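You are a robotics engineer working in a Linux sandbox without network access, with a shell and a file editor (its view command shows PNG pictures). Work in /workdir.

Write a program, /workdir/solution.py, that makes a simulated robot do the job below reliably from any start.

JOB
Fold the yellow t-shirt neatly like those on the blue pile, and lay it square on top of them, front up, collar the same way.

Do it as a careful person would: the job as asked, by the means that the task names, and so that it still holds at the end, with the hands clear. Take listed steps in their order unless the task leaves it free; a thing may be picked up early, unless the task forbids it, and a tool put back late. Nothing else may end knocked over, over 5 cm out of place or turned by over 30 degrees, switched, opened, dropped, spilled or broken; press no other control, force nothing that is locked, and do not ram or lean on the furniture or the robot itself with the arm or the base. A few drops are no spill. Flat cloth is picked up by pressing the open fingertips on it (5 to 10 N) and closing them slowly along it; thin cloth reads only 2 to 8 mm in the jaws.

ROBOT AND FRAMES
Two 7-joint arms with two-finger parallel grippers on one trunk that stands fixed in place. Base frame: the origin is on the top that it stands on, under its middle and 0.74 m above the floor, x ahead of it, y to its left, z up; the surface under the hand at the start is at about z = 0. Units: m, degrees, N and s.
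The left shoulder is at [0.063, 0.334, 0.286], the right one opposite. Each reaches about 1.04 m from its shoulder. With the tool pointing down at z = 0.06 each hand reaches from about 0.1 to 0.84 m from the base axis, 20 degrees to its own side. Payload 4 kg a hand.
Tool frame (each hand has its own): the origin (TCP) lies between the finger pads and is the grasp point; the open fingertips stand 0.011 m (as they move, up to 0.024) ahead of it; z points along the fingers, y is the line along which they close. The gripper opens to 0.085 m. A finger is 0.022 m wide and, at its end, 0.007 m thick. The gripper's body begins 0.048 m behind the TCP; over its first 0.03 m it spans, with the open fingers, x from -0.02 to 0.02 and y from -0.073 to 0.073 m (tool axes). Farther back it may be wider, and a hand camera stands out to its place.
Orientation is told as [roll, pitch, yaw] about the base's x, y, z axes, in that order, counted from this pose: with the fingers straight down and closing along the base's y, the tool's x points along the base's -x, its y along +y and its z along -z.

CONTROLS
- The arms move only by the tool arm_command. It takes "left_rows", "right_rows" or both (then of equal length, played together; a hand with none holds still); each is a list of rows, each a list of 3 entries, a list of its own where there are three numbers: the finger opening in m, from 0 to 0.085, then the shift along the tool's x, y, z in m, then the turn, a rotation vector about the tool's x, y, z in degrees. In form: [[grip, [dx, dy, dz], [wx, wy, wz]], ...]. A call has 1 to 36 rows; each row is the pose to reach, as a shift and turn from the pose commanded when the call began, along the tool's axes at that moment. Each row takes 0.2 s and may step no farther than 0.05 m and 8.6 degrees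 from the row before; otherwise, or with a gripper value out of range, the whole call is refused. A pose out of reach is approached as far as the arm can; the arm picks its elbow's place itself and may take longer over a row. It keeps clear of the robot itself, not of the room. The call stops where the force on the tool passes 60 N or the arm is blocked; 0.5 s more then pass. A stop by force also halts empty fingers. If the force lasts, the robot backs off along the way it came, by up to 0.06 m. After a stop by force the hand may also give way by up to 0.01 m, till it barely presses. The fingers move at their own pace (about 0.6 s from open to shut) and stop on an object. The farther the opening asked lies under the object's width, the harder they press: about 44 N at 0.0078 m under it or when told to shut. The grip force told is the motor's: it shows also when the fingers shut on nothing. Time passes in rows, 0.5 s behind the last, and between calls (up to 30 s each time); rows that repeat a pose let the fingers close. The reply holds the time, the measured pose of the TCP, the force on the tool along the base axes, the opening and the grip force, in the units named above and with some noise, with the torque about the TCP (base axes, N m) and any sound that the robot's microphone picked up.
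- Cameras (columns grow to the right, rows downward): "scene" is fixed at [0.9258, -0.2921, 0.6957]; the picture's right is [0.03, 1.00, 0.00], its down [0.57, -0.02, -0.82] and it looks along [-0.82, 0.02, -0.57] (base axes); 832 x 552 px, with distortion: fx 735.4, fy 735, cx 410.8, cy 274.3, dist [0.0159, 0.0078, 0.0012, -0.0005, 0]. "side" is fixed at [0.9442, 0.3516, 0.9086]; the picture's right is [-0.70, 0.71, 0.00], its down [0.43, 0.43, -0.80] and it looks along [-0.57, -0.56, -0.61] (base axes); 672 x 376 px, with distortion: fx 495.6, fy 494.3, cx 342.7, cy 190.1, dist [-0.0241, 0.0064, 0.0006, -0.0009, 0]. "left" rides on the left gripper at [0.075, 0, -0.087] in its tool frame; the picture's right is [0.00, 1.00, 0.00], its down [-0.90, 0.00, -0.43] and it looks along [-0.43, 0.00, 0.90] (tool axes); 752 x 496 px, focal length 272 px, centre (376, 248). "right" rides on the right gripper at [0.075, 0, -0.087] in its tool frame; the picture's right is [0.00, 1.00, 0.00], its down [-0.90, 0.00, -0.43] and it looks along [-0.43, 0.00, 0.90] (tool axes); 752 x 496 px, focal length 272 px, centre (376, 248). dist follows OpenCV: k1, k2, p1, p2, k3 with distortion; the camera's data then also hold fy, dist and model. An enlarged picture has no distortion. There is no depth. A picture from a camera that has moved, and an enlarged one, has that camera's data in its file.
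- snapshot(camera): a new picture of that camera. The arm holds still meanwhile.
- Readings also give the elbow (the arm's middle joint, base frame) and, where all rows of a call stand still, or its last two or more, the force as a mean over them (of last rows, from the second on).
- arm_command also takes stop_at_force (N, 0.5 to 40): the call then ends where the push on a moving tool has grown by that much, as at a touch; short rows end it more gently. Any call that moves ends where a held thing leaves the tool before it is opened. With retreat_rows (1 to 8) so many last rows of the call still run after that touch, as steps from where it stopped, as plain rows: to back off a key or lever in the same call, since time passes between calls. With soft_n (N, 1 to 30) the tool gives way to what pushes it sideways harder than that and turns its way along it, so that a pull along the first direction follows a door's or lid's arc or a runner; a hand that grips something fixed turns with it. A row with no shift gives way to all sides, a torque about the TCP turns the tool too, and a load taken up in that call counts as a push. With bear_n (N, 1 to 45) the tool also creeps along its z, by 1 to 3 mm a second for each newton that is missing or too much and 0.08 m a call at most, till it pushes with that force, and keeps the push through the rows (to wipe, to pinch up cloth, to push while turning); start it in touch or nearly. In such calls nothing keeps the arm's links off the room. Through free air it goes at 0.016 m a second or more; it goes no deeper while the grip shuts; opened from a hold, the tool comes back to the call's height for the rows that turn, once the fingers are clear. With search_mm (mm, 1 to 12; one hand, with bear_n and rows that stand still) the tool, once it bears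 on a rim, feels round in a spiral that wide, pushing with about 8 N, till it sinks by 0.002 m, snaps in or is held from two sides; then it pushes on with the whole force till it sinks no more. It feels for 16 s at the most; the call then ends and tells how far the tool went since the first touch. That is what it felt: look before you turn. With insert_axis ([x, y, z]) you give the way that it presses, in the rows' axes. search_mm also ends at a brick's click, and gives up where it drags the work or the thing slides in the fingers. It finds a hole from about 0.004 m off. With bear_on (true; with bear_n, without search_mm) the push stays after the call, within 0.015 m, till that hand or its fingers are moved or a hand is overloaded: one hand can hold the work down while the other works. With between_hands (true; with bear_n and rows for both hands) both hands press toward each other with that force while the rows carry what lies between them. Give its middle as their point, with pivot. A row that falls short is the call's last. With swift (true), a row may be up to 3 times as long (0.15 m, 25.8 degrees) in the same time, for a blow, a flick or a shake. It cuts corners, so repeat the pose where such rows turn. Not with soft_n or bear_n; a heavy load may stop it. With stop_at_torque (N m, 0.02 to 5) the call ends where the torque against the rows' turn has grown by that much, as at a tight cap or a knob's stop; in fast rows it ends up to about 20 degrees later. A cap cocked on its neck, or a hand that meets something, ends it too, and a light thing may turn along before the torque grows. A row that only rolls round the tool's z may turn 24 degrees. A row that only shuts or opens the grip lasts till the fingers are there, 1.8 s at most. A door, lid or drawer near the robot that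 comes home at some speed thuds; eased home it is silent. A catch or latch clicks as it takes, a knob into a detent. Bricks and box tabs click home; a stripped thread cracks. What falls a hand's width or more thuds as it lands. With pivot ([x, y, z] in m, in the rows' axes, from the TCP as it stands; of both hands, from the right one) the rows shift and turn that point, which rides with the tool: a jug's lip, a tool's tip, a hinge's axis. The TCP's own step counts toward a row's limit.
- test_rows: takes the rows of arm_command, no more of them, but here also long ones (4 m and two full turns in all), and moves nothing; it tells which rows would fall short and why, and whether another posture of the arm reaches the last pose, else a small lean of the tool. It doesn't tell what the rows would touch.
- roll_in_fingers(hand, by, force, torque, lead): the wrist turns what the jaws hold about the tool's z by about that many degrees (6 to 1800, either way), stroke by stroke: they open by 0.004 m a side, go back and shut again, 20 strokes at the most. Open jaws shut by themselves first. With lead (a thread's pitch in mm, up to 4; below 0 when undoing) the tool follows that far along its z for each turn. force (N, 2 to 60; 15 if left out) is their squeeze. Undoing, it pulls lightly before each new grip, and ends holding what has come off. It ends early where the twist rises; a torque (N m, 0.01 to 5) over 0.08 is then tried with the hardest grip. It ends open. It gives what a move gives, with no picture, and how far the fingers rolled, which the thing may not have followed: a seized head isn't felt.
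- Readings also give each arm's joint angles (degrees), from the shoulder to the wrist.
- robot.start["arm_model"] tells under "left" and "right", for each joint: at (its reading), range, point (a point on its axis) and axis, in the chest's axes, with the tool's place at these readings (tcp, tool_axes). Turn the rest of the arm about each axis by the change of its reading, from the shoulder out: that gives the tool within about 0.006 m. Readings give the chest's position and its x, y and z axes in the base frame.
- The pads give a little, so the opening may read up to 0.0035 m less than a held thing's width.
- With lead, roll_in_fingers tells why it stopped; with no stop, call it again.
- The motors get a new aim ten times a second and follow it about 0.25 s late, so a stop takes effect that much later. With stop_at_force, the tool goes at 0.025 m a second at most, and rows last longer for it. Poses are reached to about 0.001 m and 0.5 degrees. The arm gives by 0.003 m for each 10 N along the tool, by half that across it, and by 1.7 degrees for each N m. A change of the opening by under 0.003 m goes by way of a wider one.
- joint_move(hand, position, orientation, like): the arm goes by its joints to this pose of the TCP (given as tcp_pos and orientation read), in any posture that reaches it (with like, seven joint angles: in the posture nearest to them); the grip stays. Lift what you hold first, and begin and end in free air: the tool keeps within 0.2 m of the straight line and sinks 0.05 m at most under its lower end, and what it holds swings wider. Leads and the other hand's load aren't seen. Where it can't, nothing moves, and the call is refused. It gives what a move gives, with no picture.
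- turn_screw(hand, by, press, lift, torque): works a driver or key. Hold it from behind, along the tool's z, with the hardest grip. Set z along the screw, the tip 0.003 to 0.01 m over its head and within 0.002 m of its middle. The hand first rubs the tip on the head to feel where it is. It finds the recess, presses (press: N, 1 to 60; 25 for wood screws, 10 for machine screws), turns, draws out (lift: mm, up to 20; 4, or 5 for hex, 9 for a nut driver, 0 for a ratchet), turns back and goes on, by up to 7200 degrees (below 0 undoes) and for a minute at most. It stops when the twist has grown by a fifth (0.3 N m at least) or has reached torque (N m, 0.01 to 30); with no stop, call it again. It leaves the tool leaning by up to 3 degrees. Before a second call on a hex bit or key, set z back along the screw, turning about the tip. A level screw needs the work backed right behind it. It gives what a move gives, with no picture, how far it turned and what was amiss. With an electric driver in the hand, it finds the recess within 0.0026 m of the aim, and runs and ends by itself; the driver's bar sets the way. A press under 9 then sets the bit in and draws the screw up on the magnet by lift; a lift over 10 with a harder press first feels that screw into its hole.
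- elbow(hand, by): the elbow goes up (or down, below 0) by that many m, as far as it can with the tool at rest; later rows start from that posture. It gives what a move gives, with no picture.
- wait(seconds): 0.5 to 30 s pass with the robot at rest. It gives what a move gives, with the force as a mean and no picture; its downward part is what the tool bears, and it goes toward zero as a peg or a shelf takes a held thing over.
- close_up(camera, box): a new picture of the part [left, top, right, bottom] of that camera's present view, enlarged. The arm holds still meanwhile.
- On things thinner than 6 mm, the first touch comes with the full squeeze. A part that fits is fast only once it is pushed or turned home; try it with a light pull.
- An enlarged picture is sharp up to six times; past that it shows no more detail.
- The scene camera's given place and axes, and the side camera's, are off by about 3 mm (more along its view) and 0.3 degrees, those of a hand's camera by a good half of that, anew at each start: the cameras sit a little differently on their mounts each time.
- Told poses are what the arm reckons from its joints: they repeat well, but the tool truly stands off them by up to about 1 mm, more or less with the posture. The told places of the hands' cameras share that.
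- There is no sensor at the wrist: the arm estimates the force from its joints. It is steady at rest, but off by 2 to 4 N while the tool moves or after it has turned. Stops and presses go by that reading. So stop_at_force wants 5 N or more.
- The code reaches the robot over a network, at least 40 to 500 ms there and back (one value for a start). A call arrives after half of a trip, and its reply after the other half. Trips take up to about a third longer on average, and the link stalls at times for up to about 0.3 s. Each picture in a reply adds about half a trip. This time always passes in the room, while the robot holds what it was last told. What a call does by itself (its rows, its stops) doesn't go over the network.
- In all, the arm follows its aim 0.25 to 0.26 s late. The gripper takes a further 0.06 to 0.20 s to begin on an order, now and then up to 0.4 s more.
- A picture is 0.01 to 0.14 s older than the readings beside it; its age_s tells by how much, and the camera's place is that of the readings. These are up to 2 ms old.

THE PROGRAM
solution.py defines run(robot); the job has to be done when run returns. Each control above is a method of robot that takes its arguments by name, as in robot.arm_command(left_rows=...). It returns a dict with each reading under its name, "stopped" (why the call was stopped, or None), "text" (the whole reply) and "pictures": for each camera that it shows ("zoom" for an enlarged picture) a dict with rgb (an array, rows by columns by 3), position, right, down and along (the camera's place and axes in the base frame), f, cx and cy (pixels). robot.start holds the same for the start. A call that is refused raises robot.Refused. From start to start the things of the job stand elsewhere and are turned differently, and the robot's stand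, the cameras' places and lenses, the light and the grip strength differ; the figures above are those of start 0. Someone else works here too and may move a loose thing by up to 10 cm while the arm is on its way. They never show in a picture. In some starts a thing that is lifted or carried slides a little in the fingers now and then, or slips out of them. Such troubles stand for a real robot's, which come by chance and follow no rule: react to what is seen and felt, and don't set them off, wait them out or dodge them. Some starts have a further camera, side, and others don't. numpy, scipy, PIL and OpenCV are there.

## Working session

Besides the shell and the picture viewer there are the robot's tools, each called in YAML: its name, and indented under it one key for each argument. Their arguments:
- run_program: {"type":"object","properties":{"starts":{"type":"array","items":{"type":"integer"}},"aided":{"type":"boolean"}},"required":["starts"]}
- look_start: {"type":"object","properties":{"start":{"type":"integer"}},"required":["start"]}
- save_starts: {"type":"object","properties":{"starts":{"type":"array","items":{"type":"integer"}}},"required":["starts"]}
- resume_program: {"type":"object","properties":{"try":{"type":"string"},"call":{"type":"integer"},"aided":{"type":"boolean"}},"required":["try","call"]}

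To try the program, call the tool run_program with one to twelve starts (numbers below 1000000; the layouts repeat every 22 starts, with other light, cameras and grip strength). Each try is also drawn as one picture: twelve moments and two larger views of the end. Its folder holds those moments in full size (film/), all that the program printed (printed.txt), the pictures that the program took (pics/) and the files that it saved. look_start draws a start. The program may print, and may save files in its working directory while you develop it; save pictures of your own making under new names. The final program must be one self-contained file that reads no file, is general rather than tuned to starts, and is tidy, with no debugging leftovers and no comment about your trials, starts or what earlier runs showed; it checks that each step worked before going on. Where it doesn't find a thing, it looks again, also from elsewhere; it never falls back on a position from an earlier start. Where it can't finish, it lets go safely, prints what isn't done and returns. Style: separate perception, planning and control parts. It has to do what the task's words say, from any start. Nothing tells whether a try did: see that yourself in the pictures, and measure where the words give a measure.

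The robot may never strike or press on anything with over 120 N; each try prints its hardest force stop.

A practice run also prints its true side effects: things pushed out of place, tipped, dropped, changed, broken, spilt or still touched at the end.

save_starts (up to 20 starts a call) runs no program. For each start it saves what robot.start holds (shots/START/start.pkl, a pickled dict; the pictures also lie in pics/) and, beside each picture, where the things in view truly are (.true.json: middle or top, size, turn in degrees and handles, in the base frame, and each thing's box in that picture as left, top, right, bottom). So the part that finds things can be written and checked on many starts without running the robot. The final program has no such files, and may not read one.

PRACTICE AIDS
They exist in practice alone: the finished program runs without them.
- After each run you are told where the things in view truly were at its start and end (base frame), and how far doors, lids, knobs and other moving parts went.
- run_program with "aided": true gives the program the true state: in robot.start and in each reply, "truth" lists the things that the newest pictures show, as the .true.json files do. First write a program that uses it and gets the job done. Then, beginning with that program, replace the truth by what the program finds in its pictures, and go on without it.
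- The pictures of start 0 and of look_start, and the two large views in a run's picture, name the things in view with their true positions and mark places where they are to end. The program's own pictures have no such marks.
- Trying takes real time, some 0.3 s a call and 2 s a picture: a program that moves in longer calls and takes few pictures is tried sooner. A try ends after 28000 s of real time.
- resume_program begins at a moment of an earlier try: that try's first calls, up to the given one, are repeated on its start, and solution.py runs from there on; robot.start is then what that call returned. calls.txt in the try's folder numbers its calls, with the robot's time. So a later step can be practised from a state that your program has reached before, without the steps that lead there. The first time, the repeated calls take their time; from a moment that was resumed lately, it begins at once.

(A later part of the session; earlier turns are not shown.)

View /workdir/dev/m.png

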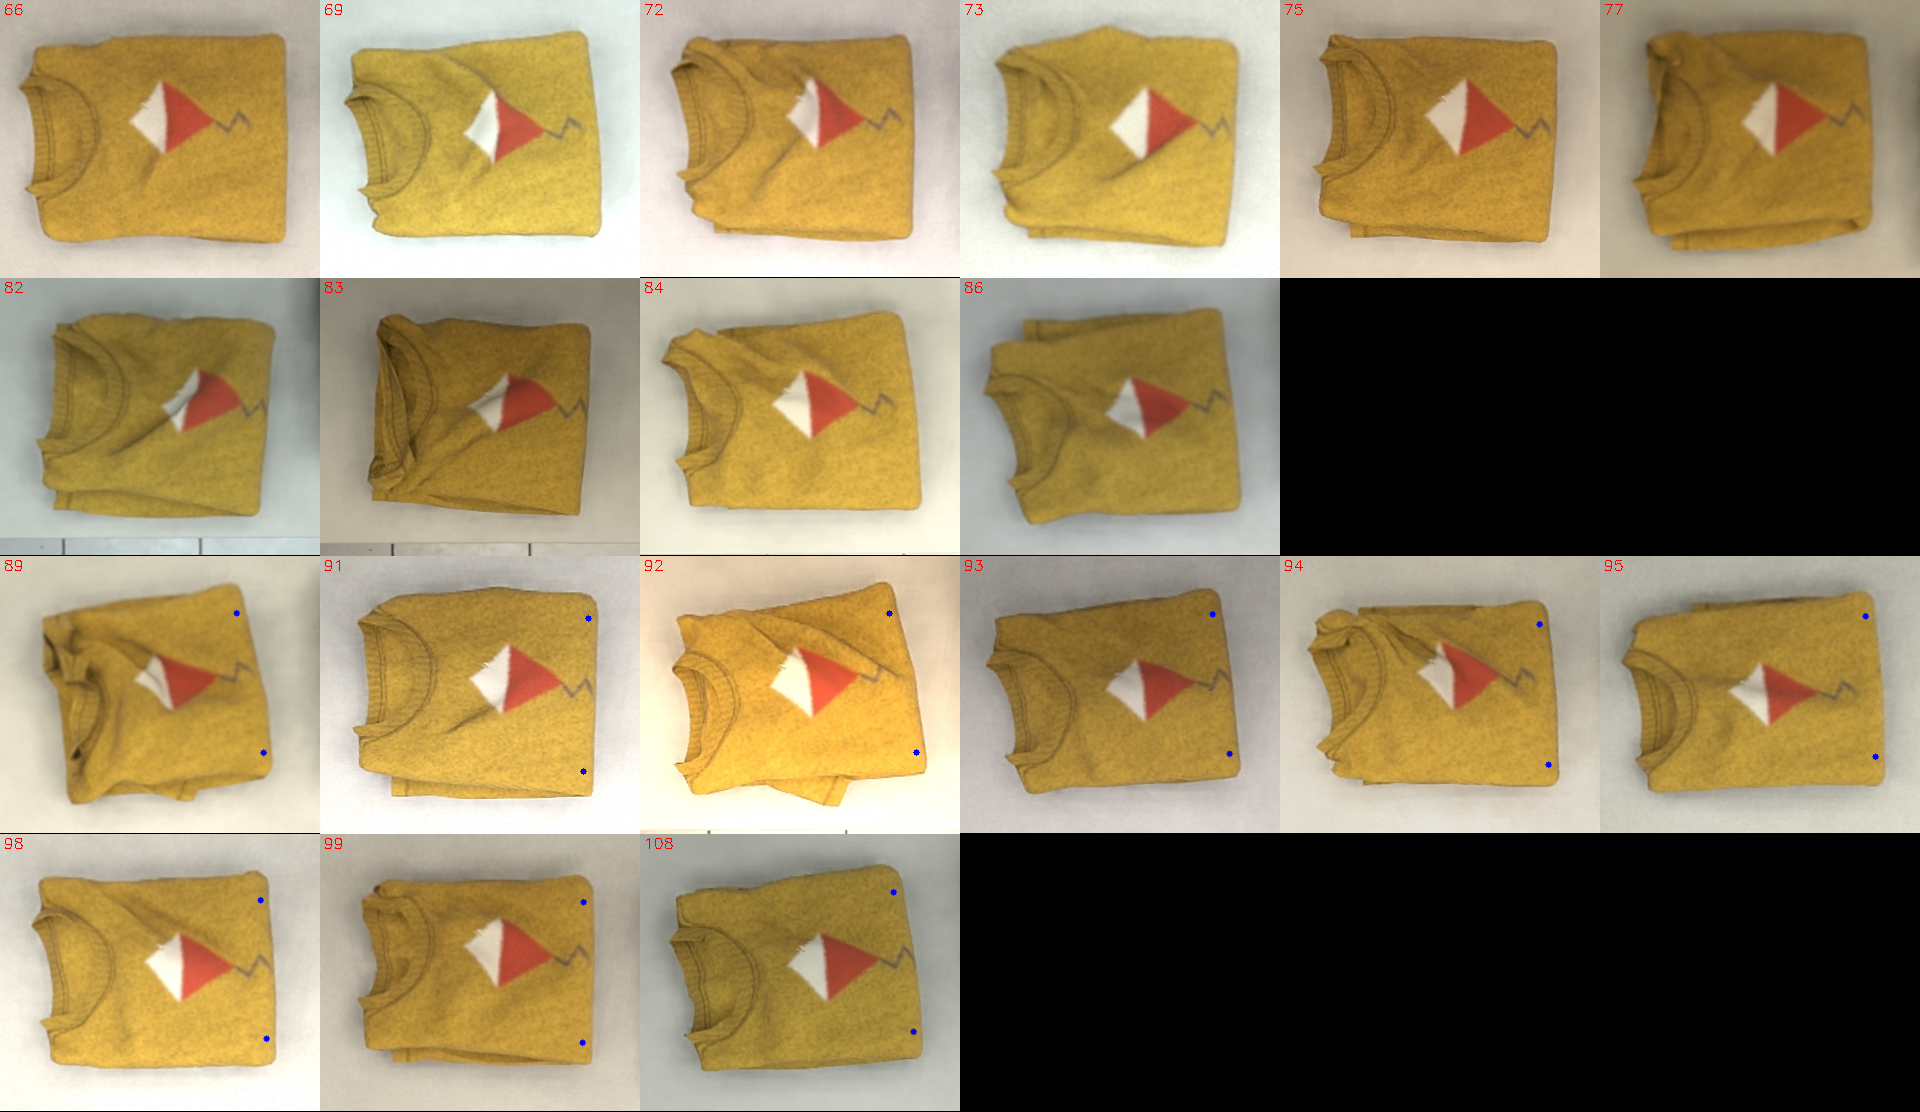

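```bash
cd /workdir && cp -r src dev/src_019 && wc -l src/* && cat src/a_head.py src/d_plan.py
```

```text
   75 src/a_head.py
  417 src/b_see.py
  125 src/c_kin.py
  250 src/d_plan.py
  125 src/e_arms.py
  324 src/f_job.py
 1316 total
"""Fold the yellow t-shirt like those on the blue pile and lay it on top of them."""
from contextlib import suppress
from dataclasses import dataclass, replace
import time, pickle, traceback  # dev

import cv2
import numpy as np
from numpy.linalg import norm
from scipy import ndimage
from scipy.spatial.transform import Rotation

LEFT, RIGHT = HANDS = ("left", "right")

# The cut of the shirt in m, across from its middle line and up from its hem.
HALF_BODY = 0.16
ARMPIT_UP = 0.245
SLEEVE_TIP = (0.245, 0.335)
COLLAR_POINT = (0.047, 0.427)
CUFF = 0.096
LENGTH = 0.41
T0 = time.time(); np.set_printoptions(precision=3, suppress=True, legacy='1.25')  # dev
STAGE = [""]  # dev
RESUME = None  # dev
GIVE_UP = 200  # dev
FAULT = None  # dev
def log(*a):  # dev
    with open("log.txt", "a") as f: print(*[np.round(x, 4) if isinstance(x, (np.ndarray, float)) else x for x in a], file=f)  # dev


# ---------------------------------------------------------------------------
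# Geometry
# ---------------------------------------------------------------------------

def unit(angle):
    return np.array([np.cos(np.radians(angle)), np.sin(np.radians(angle))])


def heading(vector):
    return np.degrees(np.arctan2(vector[1], vector[0]))


def normal(vector):
    """The vector turned a quarter to the left."""
    return np.array([-vector[1], vector[0]])


def direction(vector):
    return vector / max(norm(vector), 1e-9)


def at(xy, z):
    return np.array([xy[0], xy[1], z], float)


def nearest_turn(angle, to, period=360.0):
    return to + (angle - to + period / 2) % period - period / 2


def angle_between(a, b):
    return np.degrees(np.arccos(np.clip((np.trace(a.T @ b) - 1) / 2, -1, 1)))


def fit_line(points):
    """A point on the line through the points, its direction along them, and their scatter."""
    fit = cv2.fitLine(np.float32(points * 1000), cv2.DIST_HUBER, 0, 0.01, 0.001).ravel().astype(float)
    way, point = fit[:2], fit[2:] / 1000
    if way @ (points[-1] - points[0]) < 0:
        way = -way
    return point, way, np.sqrt(np.mean(((points - point) @ normal(way)) ** 2))


def crossing(point_a, way_a, point_b, way_b):
    return point_a + way_a * ((point_b - point_a) @ normal(way_b)) / (way_a @ normal(way_b))




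# ---------------------------------------------------------------------------
# Planning: looks, pinches and the ways of the hands
# ---------------------------------------------------------------------------

INSET = 0.014
CORNER_INSET = 0.02
FINGER_WIDTH = 0.022
SLEEVE_HOLD = (0.223, 0.325)
HEM_HOLD = (HALF_BODY - INSET, CORNER_INSET)
FOLD_LOOP = 0.033
SPRING_BACK = 0.008  # The side folds flatten out by this much when the shirt is folded in half.


def view_pose(chain, target, height):
    """A pose from which the hand's camera sees the table round the target."""
    sideways = target[1] - chain.shoulder[1]
    x = max(target[0] + 0.015, chain.shoulder[0] + np.sqrt(max(0.28 ** 2 - sideways ** 2, 0.15 ** 2)))
    return Pose([x, target[1], height], 180, OPEN, (np.degrees(np.arctan2(target[0] + 0.015 - x, height + 0.09)), 0))


@dataclass
class Pinch:
    """A grip on the cloth just inside an edge: out is the heading off the cloth, level the height of its support."""
    point: np.ndarray
    out: float
    yaw: float
    lean: np.ndarray = UPRIGHT
    level: float = 0.0
    opening: float = AJAR

    def pose(self, height, grip):
        """The pose with the lowest edge of the shut fingertips this far over the support."""
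        slant = np.radians(norm(self.lean))
        point = self.point + 0.006 * np.sin(2 * slant) * direction(np.array(self.lean))
        tips = at(point, self.level + height + FINGER_WIDTH / 2 * np.sin(slant))
        return Pose(tips, self.yaw, grip, self.lean).with_fingertips_at(tips)

    def approach(self):
        """Down onto the cloth, a light press, then shut."""
        return [self.pose(height, grip) for height, grip in (
            (0.01, self.opening), (0.004, self.opening), (-0.0025, self.opening), *[(0.0, SHUT)] * 5)]


def plan_pinch(chain, point, out, yaw_near, leeway=30, level=0.0):
    """The most upright pinch across the edge that the arm reaches with both fingertips down, or None."""
    options = []
    for turn in range(-leeway, leeway + 1, 5):
        yaw = nearest_turn(heading(out) + 90, yaw_near, 180) + turn
        pinch = Pinch(point, heading(out) + turn, yaw, UPRIGHT, level)
        for _ in range(3):
            pose = chain.leaned(pinch.pose(0.0, SHUT), level_jaws=True)
            if pose is None:
                break
            pinch.lean = pose.lean
        if pose and 15 < yaw - chain.bearing(pose) < 345 and -55 < pinch.lean @ unit(yaw) < 25:
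            options.append((abs(turn) + 2 * norm(pinch.lean), turn, pinch))
    return min(options)[2] if options else None


def cuff_point(cuff):
    return cuff.tip + CORNER_INSET * cuff.along - INSET * cuff.out


def first_hold(chain, cloth, edge, pile):
    """A pinch on a shirt that lies anyhow: on a cuff, with the camera towards its tip, or else on an outermost end."""
    def pinch_at(point, out, yaw):
        on_pile = pile.beyond(point[None]).max() < 0.015
        if 0.14 < point[0] < edge - 0.005 and norm(point - chain.shoulder[:2]) > 0.16:
            return plan_pinch(chain, point, out, yaw, 90, level=pile.height if on_pile else 0.0)
        return None

    holds = [(cuff_point(cuff), cuff.out, heading(cuff.along) + 180) for cuff in find_cuffs(cloth) if cuff.score > -1.0]
    log("cuffs", find_cuffs(cloth)[:2])  # dev
    for end in cloth.outline[np.argsort(-norm(cloth.outline - cloth.centre, axis=1))[::5]]:
        out = direction(end - cloth.centre)
        holds.append((end - CORNER_INSET * out, out, 180))
    return next(filter(None, (pinch_at(*hold) for hold in holds)), None)


def side_hold(chains, side, cuff, edge):
    """Pinches on the sleeve and the hem corner of the shirt's far side."""
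    overhang = cuff_point(cuff)[0] - (edge - 0.008)
    on_table = cuff_point(cuff) + np.clip(overhang / max(-cuff.along[0], 0.1), 0, CUFF / 2) * cuff.along
    return {LEFT: plan_pinch(chains[LEFT], on_table, cuff.out, 90),
            RIGHT: plan_pinch(chains[RIGHT], side.point(*HEM_HOLD), side.out, 90)}


def fold_legs(pinches, hinge, out, height, start=0):
    """The way on which the hands turn a flap over the line through the hinge; out points to the flap."""
    legs = []
    for angle in (angle for angle in (25, 55, 90, 125, 155, 180) if angle >= start):
        leg, share = {}, angle / 180
        for hand, pinch in pinches.items():
            length = (pinch.point - hinge) @ out
            swing = 2 * nearest_turn(heading(out) - pinch.out, 0)
            lean = np.array(pinch.lean) * (1 - share * max(0, 1 - 20 / max(norm(pinch.lean), 1)))
            tips = at(pinch.point - length * (1 - np.cos(np.radians(angle))) * out,
                      height * min(2 * share, 1) + 0.75 * length * np.sin(np.radians(angle)))
            leg[hand] = Pose(tips, pinch.yaw + share * swing, SHUT, lean).with_fingertips_at(tips)
        legs.append(leg)
    return legs


class Workplace:
    """The free part of the table to the right of the pile, and the ways of the hands over it."""

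    def __init__(self, edge, pile, right_shoulder):
        self.edge = edge
        self.end = min(pile.corners()[:, 1].min() - 0.028, 0.1)
        self.middle = np.array([edge - 0.17, self.end - 0.28])
        self.near_fold_x = min(edge - 0.22, 0.23)
        self.half_fold_y = min(self.end - 0.02, 0.0)
        # The first fold runs far enough in for the far sleeve to lie on the table, but clear of the right arm's foot.
        self.width, self.foot = pile.width - SPRING_BACK, right_shoulder[0] + 0.05
        hinge = max(edge - 0.335, self.foot)
        collar = min(self.end - 0.025, -0.055)
        self.far_side = Side(np.array([hinge + pile.width / 2 + HALF_BODY, collar - LENGTH - 0.015]), unit(90), unit(0))

    def draw_out(self):
        """The right hand lifts the shirt by one point and trails it down along the table."""
        return [{RIGHT: Pose([self.middle[0], self.end - back, z], 142)}
                for back, z in ((0.03, 0.56), (0.03, 0.56), (0.05, 0.5), (0.2, 0.29), (0.38, 0.13), (0.5, 0.06))]

    def spread_by_sleeves(self, span):
        """Both hands hang the shirt in front of the table and draw it in over the edge."""
        return [{LEFT: Pose([self.edge + x, self.middle[1] + span / 2, z], 180, SHUT, (0, -lean)),
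                 RIGHT: Pose([self.edge + x, self.middle[1] - span / 2, z], 180)}
                for x, z, lean in ((-0.12, 0.2, 0), (0.02, 0.43, 10), (0.05, 0.3, 10), (-0.15, 0.26, 20), (-0.27, 0.2, 28))]

    def gather(self):
        """The hands lift a sleeve and the hem corner under it."""
        return {LEFT: Pose([self.edge - 0.2, self.end - 0.04, 0.36], 150, SHUT, (0, -20)),
                RIGHT: Pose([self.edge - 0.02, self.end - 0.26, 0.3], 135)}

    def lay_face_down(self):
        """Hanging from one side, at first with its collar low, the shirt is drawn in over the table's edge."""
        span, ahead = 0.29, 0.089
        goal = self.far_side.point(HALF_BODY - 0.25, SLEEVE_HOLD[1])
        legs = []
        for x, z, hem_rise in ((self.edge + 0.02, 0.44, 0.03), (self.edge + 0.05, 0.18, 0.14),
                               (self.edge + 0.02, 0.18, 0), (self.edge - 0.12, 0.16, 0), (goal[0], 0.186, 0)):
            sleeve = np.array([x, goal[1] + 0.14 * (x - goal[0]), z])
            hem = sleeve + [ahead, -np.sqrt(span ** 2 - ahead ** 2 - hem_rise ** 2), hem_rise]
            legs.append({LEFT: Pose(sleeve, 98, SHUT, (-12 if x < 0.25 else 0, 0)), RIGHT: Pose(hem, 98)})
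        return legs

    def near_fold(self, side):
        """The hands lay the side that they hold over the back; side is the other one."""
        held = {hand: Pinch(side.point(-across, up), heading(-side.out) + slant, heading(side.up) + slant, lean)
                for hand, (across, up), slant, lean in ((LEFT, SLEEVE_HOLD, 30, (-5, -10)), (RIGHT, HEM_HOLD, 0, UPRIGHT))}
        legs = fold_legs(held, side.point(-self.width / 2 - 0.009, 0), -side.out, 0.012, start=55)
        for leg in legs:
            tips = leg[LEFT].fingertips
            inwards = np.interp(tips[0] - self.foot, (-0.07, 0.03), (-35, -5))
            leg[LEFT] = replace(leg[LEFT], lean=(inwards, -10)).with_fingertips_at(tips)
            leg[RIGHT].position[0] = max(leg[RIGHT].position[0], self.foot + 0.025)
        legs[0][RIGHT] = legs[1][RIGHT].shifted([0, 0, 0.01])
        return legs

    def far_fold(self, side, pinches, near_half):
        """The hands pull the shirt clear of the robot by its far side and lay that side over the back."""
        x = max(self.near_fold_x + near_half + HALF_BODY, side.corner[0], side.point(HALF_BODY, 0.3)[0])
        goal = Side(np.array([x, side.point(0, 0)[1]]), unit(90), unit(0))
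        turn = heading(goal.up) - heading(side.up)
        pulled = {hand: replace(pinch, point=goal.point(*side.coordinates(pinch.point)), out=pinch.out + turn,
                                yaw=pinch.yaw + turn) for hand, pinch in pinches.items()}
        hinge = goal.point(self.width / 2 + 0.017 + 0.7 * (self.width / 2 - near_half), 0)
        return [{hand: pinch.pose(0.012, SHUT) for hand, pinch in pulled.items()},
                *fold_legs(pulled, hinge, goal.out, 0.016)]

    def set_down(self, poses):
        """Hands that hold the shirt from these poses lift it and lower it where it can be reached again."""
        shift = self.middle - np.mean([pose.position[:2] for pose in poses.values()], axis=0)
        return [{hand: replace(pose, position=at(pose.position[:2] + move, z)) for hand, pose in poses.items()}
                for move, z in ((0, 0.42), (shift + (0.02, 0.15), 0.42), (shift + (0.02, 0.05), 0.09))]


class Hold:
    """Both hands side by side on a box, each pinching all its layers."""

    def __init__(self, box, pinches):
        self.box, self.pinches = box, pinches
        self.middle = np.mean([pinch.point for pinch in pinches.values()], axis=0)
        self.length = (self.middle - box.centre) @ box.up + box.length / 2

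    def leg(self, middle, z, turn=0.0, flip=0.0):
        """The hands with the point between them here, the cloth turned about the vertical and flipped end over end."""
        spin = Rotation.from_euler("z", turn, degrees=True)
        roll = Rotation.from_rotvec(-flip * at(normal(self.box.up), 0), degrees=True)
        poses = {}
        for hand, pinch in self.pinches.items():
            tips = at(middle, z) + (spin * roll).apply(at(pinch.point - self.middle, 0))
            poses[hand] = Pose(tips, pinch.yaw + turn, SHUT, spin.apply(at(pinch.lean, 0))[:2]).with_fingertips_at(tips)
        return poses


def shoulder_hold(strip, cloth):
    """A hold over the upper end of the strip. The hands lean apart to make room for each other."""
    pinches = {}
    for hand, outwards in ((LEFT, normal(strip.up)), (RIGHT, -normal(strip.up))):
        end = cloth.rim(strip.point(strip.length / 2 - 0.04, 0) + max(strip.width / 2 - 0.016, 0.066) * outwards, strip.up)
        pinches[hand] = Pinch(end - 0.018 * strip.up, heading(strip.up), nearest_turn(heading(strip.up) + 90, 180),
                              -9 * outwards - 10 * strip.up, 0.0, 0.05)
    return Hold(strip, pinches)


def half_fold_legs(hold, length, fold_y):
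    """The shoulders are lifted, the hem is drawn after them, and they are laid back over it to give this length."""
    strip = hold.box
    flap = length - 0.043
    fold = hold.middle - (flap + FOLD_LOOP) * strip.up
    fold = fold + max(fold_y - fold[1], 0) * strip.up
    legs = [hold.leg(hold.middle + 0.01 * strip.up, 0.07, flip=30), hold.leg(fold + (flap - 0.085) * strip.up, 0.18, flip=60)]
    for share, z, flip in ((0, 0.165, 90), (-0.35, 0.14, 115), (-0.7, 0.09, 145), (-0.92, 0.05, 170), (-1, 0.03, 180)):
        legs.append(hold.leg(fold + share * flap * strip.up, z, flip=flip))
    for leg in legs[2:]:
        # The hands straighten up, but the left one keeps its wrist out from under the right arm.
        for hand, lean in ((LEFT, np.interp(leg[LEFT].fingertips[1], (-0.33, -0.12), (-30, 0))), (RIGHT, 0)):
            leg[hand] = replace(leg[hand], lean=(leg[hand].lean[0], lean)).with_fingertips_at(leg[hand].fingertips)
    return legs


def flank_hold(box, cloth):
    """A hold over both sides of a folded shirt where its hem ends under the chest, so that no fold can open."""
    pinches = {}
    from_fold = min(box.length - 0.045, LENGTH - box.length - 0.03)
    for hand, outwards, forwards in ((LEFT, -normal(box.up), 22), (RIGHT, normal(box.up), -5)):
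        rim = cloth.rim(box.point(from_fold - box.length / 2, 0), outwards)
        pinches[hand] = Pinch(rim - 0.008 * outwards, heading(outwards), nearest_turn(heading(box.up), 240),
                              forwards * box.up - 6 * outwards, box.height + 0.0015)
    return Hold(box, pinches)


def approach_legs(hold, pile):
    """The folded shirt is lifted and turned, to hang beyond the pile's lower end."""
    turn = nearest_turn(heading(pile.up) - heading(hold.box.up), 0)
    start, end = hold.middle - 0.06 * hold.box.up, pile.point(0.01 - pile.length / 2, 0)
    return [hold.leg(hold.middle - 0.02 * hold.box.up, hold.box.height + 0.08), hold.leg(start, hold.box.height + 0.16),
            *(hold.leg(start + share * (end - start), pile.height + hold.length + 0.015, spin * turn)
              for share, spin in ((0.1, 0.2), (0.5, 0.7), (1, 1)))]


def laying_legs(hold, pile):
    """From there it is drawn onto the pile, its fold to the folds of the others."""
    turn = nearest_turn(heading(pile.up) - heading(hold.box.up), 0)
    fold = -(pile.length + hold.box.length + COLLAR_RISE) / 4
    return [hold.leg(pile.point(fold + share * hold.length, 0), pile.height + rise, turn)
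            for share, rise in ((0.15, 0.7 * hold.length), (0.98, 0.3 * hold.length), (1, 0.012))]
```

```bash
cd /workdir && cat src/f_job.py
```

```text
# ---------------------------------------------------------------------------
# Control: the job
# ---------------------------------------------------------------------------

class Missed(Setback):
    """A step failed before it disturbed the shirt, so it can simply be tried again."""


class Job:
    def __init__(self, robot):
        self.arms = Arms(robot)
        self.chains = self.arms.chains
        self.start_pictures = [robot.start["pictures"][hand] for hand in HANDS if hand in robot.start["pictures"]]
        self.edge = self.pile = self.place = self.expected = None
        self.turns = self.layings = 0

    # Looking

    def view(self, hand, target, height):
        """A picture of the table round the target, taken with the other hand out of the way unless it holds on."""
        other = RIGHT if hand == LEFT else LEFT
        leg = {hand: view_pose(self.chains[hand], target, height)}
        if self.arms.poses[other].grip != SHUT:
            y = max(target[1] + 0.35, 0.1) if other == LEFT else min(target[1] - 0.35, -0.3)
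            leg[other] = Pose([0.36, y, 0.33], 180, OPEN)
        self.arms.move(leg)
        return self.arms.picture(hand)

    def cloth_in(self, picture, level=CLOTH_LEVEL):
        cloth = Cloth(TopView(picture, level), self.edge)
        if not cloth.found:
            raise Setback("the shirt is not where it should be")
        return cloth

    def look(self, hand, target, height, level=CLOTH_LEVEL):
        """The shirt near the target; a second look is taken if the first one does not show all of it."""
        cloth = self.cloth_in(self.view(hand, target, height), level)
        if not cloth.whole and norm(cloth.centre - target) > 0.03:
            cloth = self.cloth_in(self.view(hand, cloth.centre, max(height, 0.42)), level)
        return cloth

    def survey(self):
        """Finds the table's edge and measures the pile."""
        self.arms.swing(LEFT, Pose([0.36, 0.2, 0.38], 180, OPEN, (-5, 0)))
        self.arms.swing(RIGHT, Pose([0.36, -0.3, 0.42], 180, OPEN, (-3, 0)))
        edges, pile = [], None
        for picture in self.look_round():
            edges += filter(None, [find_table_edge(picture)])
            pile = find_pile(picture, 0.04) or pile
            if pile and len(edges) > 2:
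                break
        if not (pile and edges):
            raise Missed("the pile or the table's edge is not to be seen")
        pair = [self.view(LEFT, pile.centre + (0, y), 0.3) for y in (-0.08, 0.08)]
        pile = find_pile(pair[0], pile.height) or pile
        height = surface_level(pair, pile.centre) + FACE_DROP
        self.edge, self.pile = np.median(edges), find_pile(pair[1], height) or replace(pile, height=height)
        log("edge", edges, "pile", self.pile)  # dev
        self.place = Workplace(self.edge, self.pile, self.chains[RIGHT].shoulder)
        return self.take_sleeve

    def look_round(self):
        yield from self.start_pictures
        yield from map(self.arms.picture, HANDS)
        for hand, target in ((LEFT, (0.3, 0.0)), (LEFT, (0.3, 0.45)), (LEFT, (0.5, 0.2)), (RIGHT, (0.4, -0.6))):
            yield self.view(hand, target, 0.42)

    def locate_pile(self):
        for shift in ((0, 0), (0, 0.12), (0.08, -0.1), (-0.08, 0)):
            pile = find_pile(self.view(LEFT, self.pile.centre + shift, 0.38), self.pile.height)
            if pile and pile.length * pile.width > 0.85 * self.pile.length * self.pile.width:
                self.pile = pile
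                log("pile", pile)  # dev
                return True
        return False

    def find_shirt(self):
        for hand, target in ((RIGHT, self.place.middle), (RIGHT, (0.3, -0.65)), (LEFT, self.pile.centre)):
            cloth = Cloth(TopView(self.view(hand, target, 0.42)), self.edge)
            if cloth.found:
                return self.look(RIGHT, cloth.centre, 0.28 if cloth.area < 0.05 else 0.42)
        raise Missed("the shirt is not to be seen")

    # Gripping

    def pinch(self, cloth, pinches):
        """Takes hold of the cloth, after a last look whether it still lies as it did."""
        if not all(pinches.values()):
            raise Setback("the place to grip is out of reach")
        log("pinch", pinches)  # dev
        above = {hand: pinch.pose(0.1, pinch.opening) for hand, pinch in pinches.items()}
        apart = {hand: pose.shifted([0, 0.07 if hand == LEFT else -0.07, 0.05]) for hand, pose in above.items()}
        self.arms.move(*([apart, above] if len(pinches) == 2 else [above]))
        hand, pinch = list(pinches.items())[-1]
        if not cloth.unmoved_at(pinch.point, TopView(self.arms.picture(hand), cloth.view.level)):
            raise Missed("the shirt has moved")
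        self.arms.move(*(dict(zip(pinches, poses)) for poses in zip(*(pinch.approach() for pinch in pinches.values()))))
        if not all(map(self.arms.holds, pinches)):
            self.release(pinches)
            raise Missed("the fingers shut on nothing")

    def carry(self, *legs, **options):
        self.arms.move(*legs, **options)
        if any(self.arms.poses[hand].grip == SHUT and not self.arms.holds(hand) for hand in HANDS):
            raise Setback("the shirt slipped out of the fingers")

    def release(self, hands, away=(0, 0)):
        opened = {hand: replace(self.arms.poses[hand], grip=AJAR) for hand in hands}
        self.arms.move(opened, *({hand: pose.shifted(at(away, z)) for hand, pose in opened.items()} for z in (0.02, 0.11)))

    def smooth_out(self, outwards):
        """Lets go of an edge and brushes the ridge that the pinch has raised flat, outwards."""
        opened = {hand: replace(self.arms.poses[hand], grip=0.02) for hand in outwards}
        self.arms.move(opened, *({hand: pose.shifted(at(reach * outwards[hand], z)) for hand, pose in opened.items()}
                                 for reach, z in ((0.01, 0.005), (0.022, 0.018), (0.03, 0.11))))

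    def shifted_hands(self, shift):
        return {hand: self.arms.poses[hand].shifted(shift) for hand in HANDS}

    def between_hands(self):
        return np.mean([self.arms.poses[hand].fingertips[:2] for hand in HANDS], axis=0)

    def let_go(self):
        """Lays down whatever is held and takes both hands up and clear."""
        holding = {hand: self.arms.poses[hand] for hand in HANDS if self.arms.holds(hand)}
        if holding:
            with suppress(Setback):
                self.arms.move(*self.place.set_down(holding))
        shut = [hand for hand in HANDS if self.arms.poses[hand].grip == SHUT]
        if shut:
            with suppress(Setback):
                self.release(shut)
        for hand, y in ((LEFT, 0.3), (RIGHT, -0.3)):
            with suppress(Setback):
                self.arms.swing(hand, Pose([0.38, y, 0.36], 180))

    # The steps; each returns the one that is to follow.

    def take_sleeve(self):
        """Draws the shirt out along the table by one sleeve."""
        cloth = self.find_shirt()
        pinch = first_hold(self.chains[RIGHT], cloth, self.edge, self.pile)
        self.pinch(cloth, {RIGHT: pinch})
        self.locate_pile()
        self.place = Workplace(self.edge, self.pile, self.chains[RIGHT].shoulder)
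        self.arms.raise_elbows()
        aside = Pose([0.36, self.place.end + 0.28, 0.33], 180, OPEN)
        self.carry({RIGHT: pinch.pose(0.18, SHUT), LEFT: aside}, *self.place.draw_out())
        return self.spread

    def spread(self):
        """Takes the other sleeve too and lays the body out flat."""
        cloth = self.cloth_in(self.view(LEFT, self.place.middle + (0, 0.15), 0.25))
        held = self.arms.poses[RIGHT].position[:2]
        cuff = find_far_cuff(cloth, held)
        log("far cuff", cuff)  # dev
        if norm(cuff.tip - held) < 0.28:
            raise Setback("the shirt has not come apart")
        self.pinch(cloth, {LEFT: plan_pinch(self.chains[LEFT], cuff_point(cuff), cuff.out, 170)})
        self.carry(*self.place.spread_by_sleeves(min(norm(cuff.tip - held), 0.42)))
        self.release([RIGHT])
        return self.take_hem

    def take_hem(self):
        """Takes the hem corner under the held sleeve."""
        cloth = self.cloth_in(self.view(RIGHT, self.place.middle + (0.08, 0), 0.28))
        hem = find_hem(cloth, unit(0))
        log("hem", hem)  # dev
        if not hem or norm(hem[1].corner - self.arms.poses[LEFT].position[:2]) < 0.13:
            raise Setback("the hem does not lie straight")
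        self.pinch(cloth, {RIGHT: plan_pinch(self.chains[RIGHT], hem[1].point(*HEM_HOLD), hem[1].out, 180)})
        self.carry(self.place.gather())
        self.turns = 0
        return self.turn_over

    def turn_over(self):
        """Lays the shirt on its other face, draws it in until the far sleeve is on the table and folds the near side."""
        goal = self.place.far_side
        self.turns += 1
        self.arms.raise_elbows()
        self.carry(*self.place.lay_face_down())
        for pulls_left in (3, 2, 1, 0):
            hem_part, collar_part = (self.cloth_in(self.arms.picture(hand)) for hand in (RIGHT, LEFT))
            side = self.far_side(hem_part, collar_part)[0]
            overhang = (side.point(HALF_BODY, 0.3) - goal.corner) @ goal.out
            log("drag", overhang)  # dev
            if overhang < 0.008 or not pulls_left:
                break
            self.carry(self.shifted_hands(min(overhang, 0.06) * np.array([-0.5, 0, 0.9])))
        self.carry(*self.place.near_fold(side), step=0.035)
        self.release(HANDS, 0.015 * side.out)
        return self.take_far_side

    def far_side(self, hem_part, collar_part):
        """The far side of the spread shirt, and the length that it loses in creases."""
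        side = find_side(hem_part, self.place.far_side.up)
        log("side", side, "want", self.place.far_side.corner)  # dev
        if not side:
            raise Setback("the shirt does not lie flat")
        log("   true", true_to_collar(collar_part, side), len(hem_part.motif), len(collar_part.motif))  # dev
        return true_to_collar(collar_part, side)

    def take_far_side(self):
        """Folds the far side in if the first fold is right; if not, lifts the shirt by that side to lay it anew."""
        cloth = self.look(RIGHT, self.place.far_side.point(0.07, LENGTH / 2), 0.42)
        side, creased = self.far_side(cloth, cloth)
        cuff = find_sleeve(cloth, side)
        if not cuff:
            raise Setback("the far sleeve does not lie spread out")
        middles = [side.point(0, up) for up in np.linspace(0.04, 0.34, 7)]
        near_half = np.array([norm(cloth.rim(middle, -side.out) - middle) for middle in middles])
        log("cuff", cuff, cuff and side.coordinates(cuff.tip), "half widths", near_half)  # dev
        right = not cloth.front_shows and creased < 0.015 and np.abs(near_half - self.place.width / 2).max() < 0.02
        if FAULT == "flip" and self.turns == 1: right = False  # dev
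        if not right and self.turns > 5:
            raise Setback("the first fold does not come out straight")
        pinches = side_hold(self.chains, side, cuff, self.edge)
        self.pinch(cloth, pinches)
        if not right:
            self.carry(self.shifted_hands([0, 0, 0.25]))
            return self.turn_over
        self.carry(*self.place.far_fold(side, pinches, near_half.mean()), step=0.035)
        self.expected = self.between_hands() + (-0.03, 0.03)
        self.release(HANDS, (-0.015, 0))
        return self.fold_in_half

    def fold_in_half(self):
        """Lays the chest over the hem, which brings the front up."""
        cloth = self.look(RIGHT, self.expected, 0.33, 0.008)
        strip = fitted_box(cloth, unit(90))
        log("strip", strip, strip.beyond(cloth.outline))  # dev
        if (abs(strip.width - self.place.width) > 0.022 or abs(strip.length - LENGTH) > 0.025
                or strip.beyond(cloth.outline)[2:].max() > 0.02):
            raise Setback("the sides are not folded to the pile's width")
        hold = shoulder_hold(strip, cloth)
        self.pinch(cloth, hold.pinches)
        self.carry(*half_fold_legs(hold, self.pile.length, self.place.half_fold_y), step=0.04)
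        self.expected = self.between_hands() + 0.07 * strip.up
        self.smooth_out(dict.fromkeys(HANDS, -strip.up))
        self.layings = 0
        return self.pick_up

    def pick_up(self):
        """Takes the folded shirt from the table to the pile."""
        if not self.locate_pile():
            raise Missed("the pile is not to be seen")
        cloth = self.look(RIGHT, self.expected, 0.28, 0.012)
        box = fitted_box(cloth, unit(-90))
        log("bundle", box, box.beyond(cloth.outline))  # dev
        fault = folding_fault(cloth, box, self.pile, slack=0.012)
        if fault:
            raise Setback(fault)
        return self.lay_on_pile(cloth, box)

    def lay_on_pile(self, cloth, box):
        hold = flank_hold(box, cloth)
        self.pinch(cloth, hold.pinches)
        self.carry(*approach_legs(hold, self.pile), step=0.035)
        self.pile = track_pile(self.arms.picture(RIGHT), self.pile)
        self.carry(approach_legs(hold, self.pile)[-1], *laying_legs(hold, self.pile), step=0.03)
        self.smooth_out({LEFT: -normal(self.pile.up), RIGHT: normal(self.pile.up)})
        self.layings += 1
        return self.check

    def check(self):
        """Measures the shirt on the pile, and lays it again if it is not square on it."""
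        picture = self.view(LEFT, self.pile.centre - (0.06, 0), 0.36)
        cloth = self.cloth_in(picture, self.pile.height + 0.012)
        self.pile = track_pile(picture, self.pile)
        box = replace(fitted_box(cloth, self.pile.up), height=self.pile.height)
        log("result", self.pile.beyond(cloth.outline), box, box.beyond(cloth.outline), cloth.front_shows)  # dev
        self.arms.picture("scene")  # dev
        fault = folding_fault(cloth, box, self.pile)
        off = np.abs(self.pile.beyond(cloth.outline)).max()
        if FAULT == "relay" and self.layings == 1: off = 1  # dev
        if self.layings < 3 and (fault or off > 0.02) and not folding_fault(cloth, box, self.pile, slack=0.012):
            return self.lay_on_pile(cloth, box)
        if fault or off > SIZE_TOLERANCE:
            raise Setback(fault or "it does not lie square on the pile")
        return None

    def work(self):
        """Takes the steps in turn. A miss is tried again at once; after a worse setback the folding begins anew."""
        step, misses, restarts = self.survey, 0, 0
        if RESUME: step = getattr(self, RESUME["step"])  # dev
        while step:
            log("=====", step.__name__); STAGE[0] = step.__name__  # dev
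            if self.pile: log("STATE", repr(dict(step=step.__name__, clock=self.arms.readings["clock"], edge=float(self.edge), pile=[np.array(v).tolist() for v in vars(self.pile).values()], expected=np.array(self.expected).tolist(), poses={h: [np.array(v).tolist() for v in vars(p).values()] for h, p in self.arms.poses.items()})))  # dev
            if self.arms.readings["clock"] > GIVE_UP and step.__name__ in ("take_sleeve", "turn_over"): return print("GAVE UP")  # dev
            try:
                step, misses = step(), 0
            except Setback as setback:
                print(f"Setback in {step.__name__}: {setback}.")
                log(f"Setback in {step.__name__}: {setback}.")  # dev
                misses += 1
                if isinstance(setback, Missed) and misses < 3:
                    continue
                self.let_go()
                if not self.place or restarts == 8:
                    print(f"Not done: the shirt does not lie neatly folded on the pile; {setback}.")
                    return
                step, misses, restarts = self.take_sleeve, 0, restarts + 1
        print("Done: the shirt lies folded on the pile.")


def run(robot):
    if RESUME: robot.start.update(RESUME["start"]); robot.start.setdefault("pictures", {})  # dev
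    job = Job(robot)
    global VARIANT, FAULT  # dev
    FAULT = [None, None, None, 'relay'][int(np.random.default_rng().integers(4))]  # dev
    k = int(np.random.default_rng().integers(8))  # dev
    VARIANT = (0.045, 0.008, 6)  # dev
    if RESUME:  # dev
        job.edge, job.expected = RESUME["edge"], np.array(RESUME["expected"])  # dev
        job.pile = Box(*(np.array(v) if isinstance(v, list) else v for v in RESUME["pile"]))  # dev
        job.place = Workplace(job.edge, job.pile, job.chains[RIGHT].shoulder)  # dev
        job.arms.poses = {h: Pose(*p) for h, p in RESUME["poses"].items()}  # dev
        VARIANT = RESUME.get("variant") or VARIANT  # dev
    log("variant", VARIANT[0], FAULT)  # dev
    try: return job.work()  # dev
    except Exception: log(traceback.format_exc()); print("CRASH"); return  # dev
    job.work()
```

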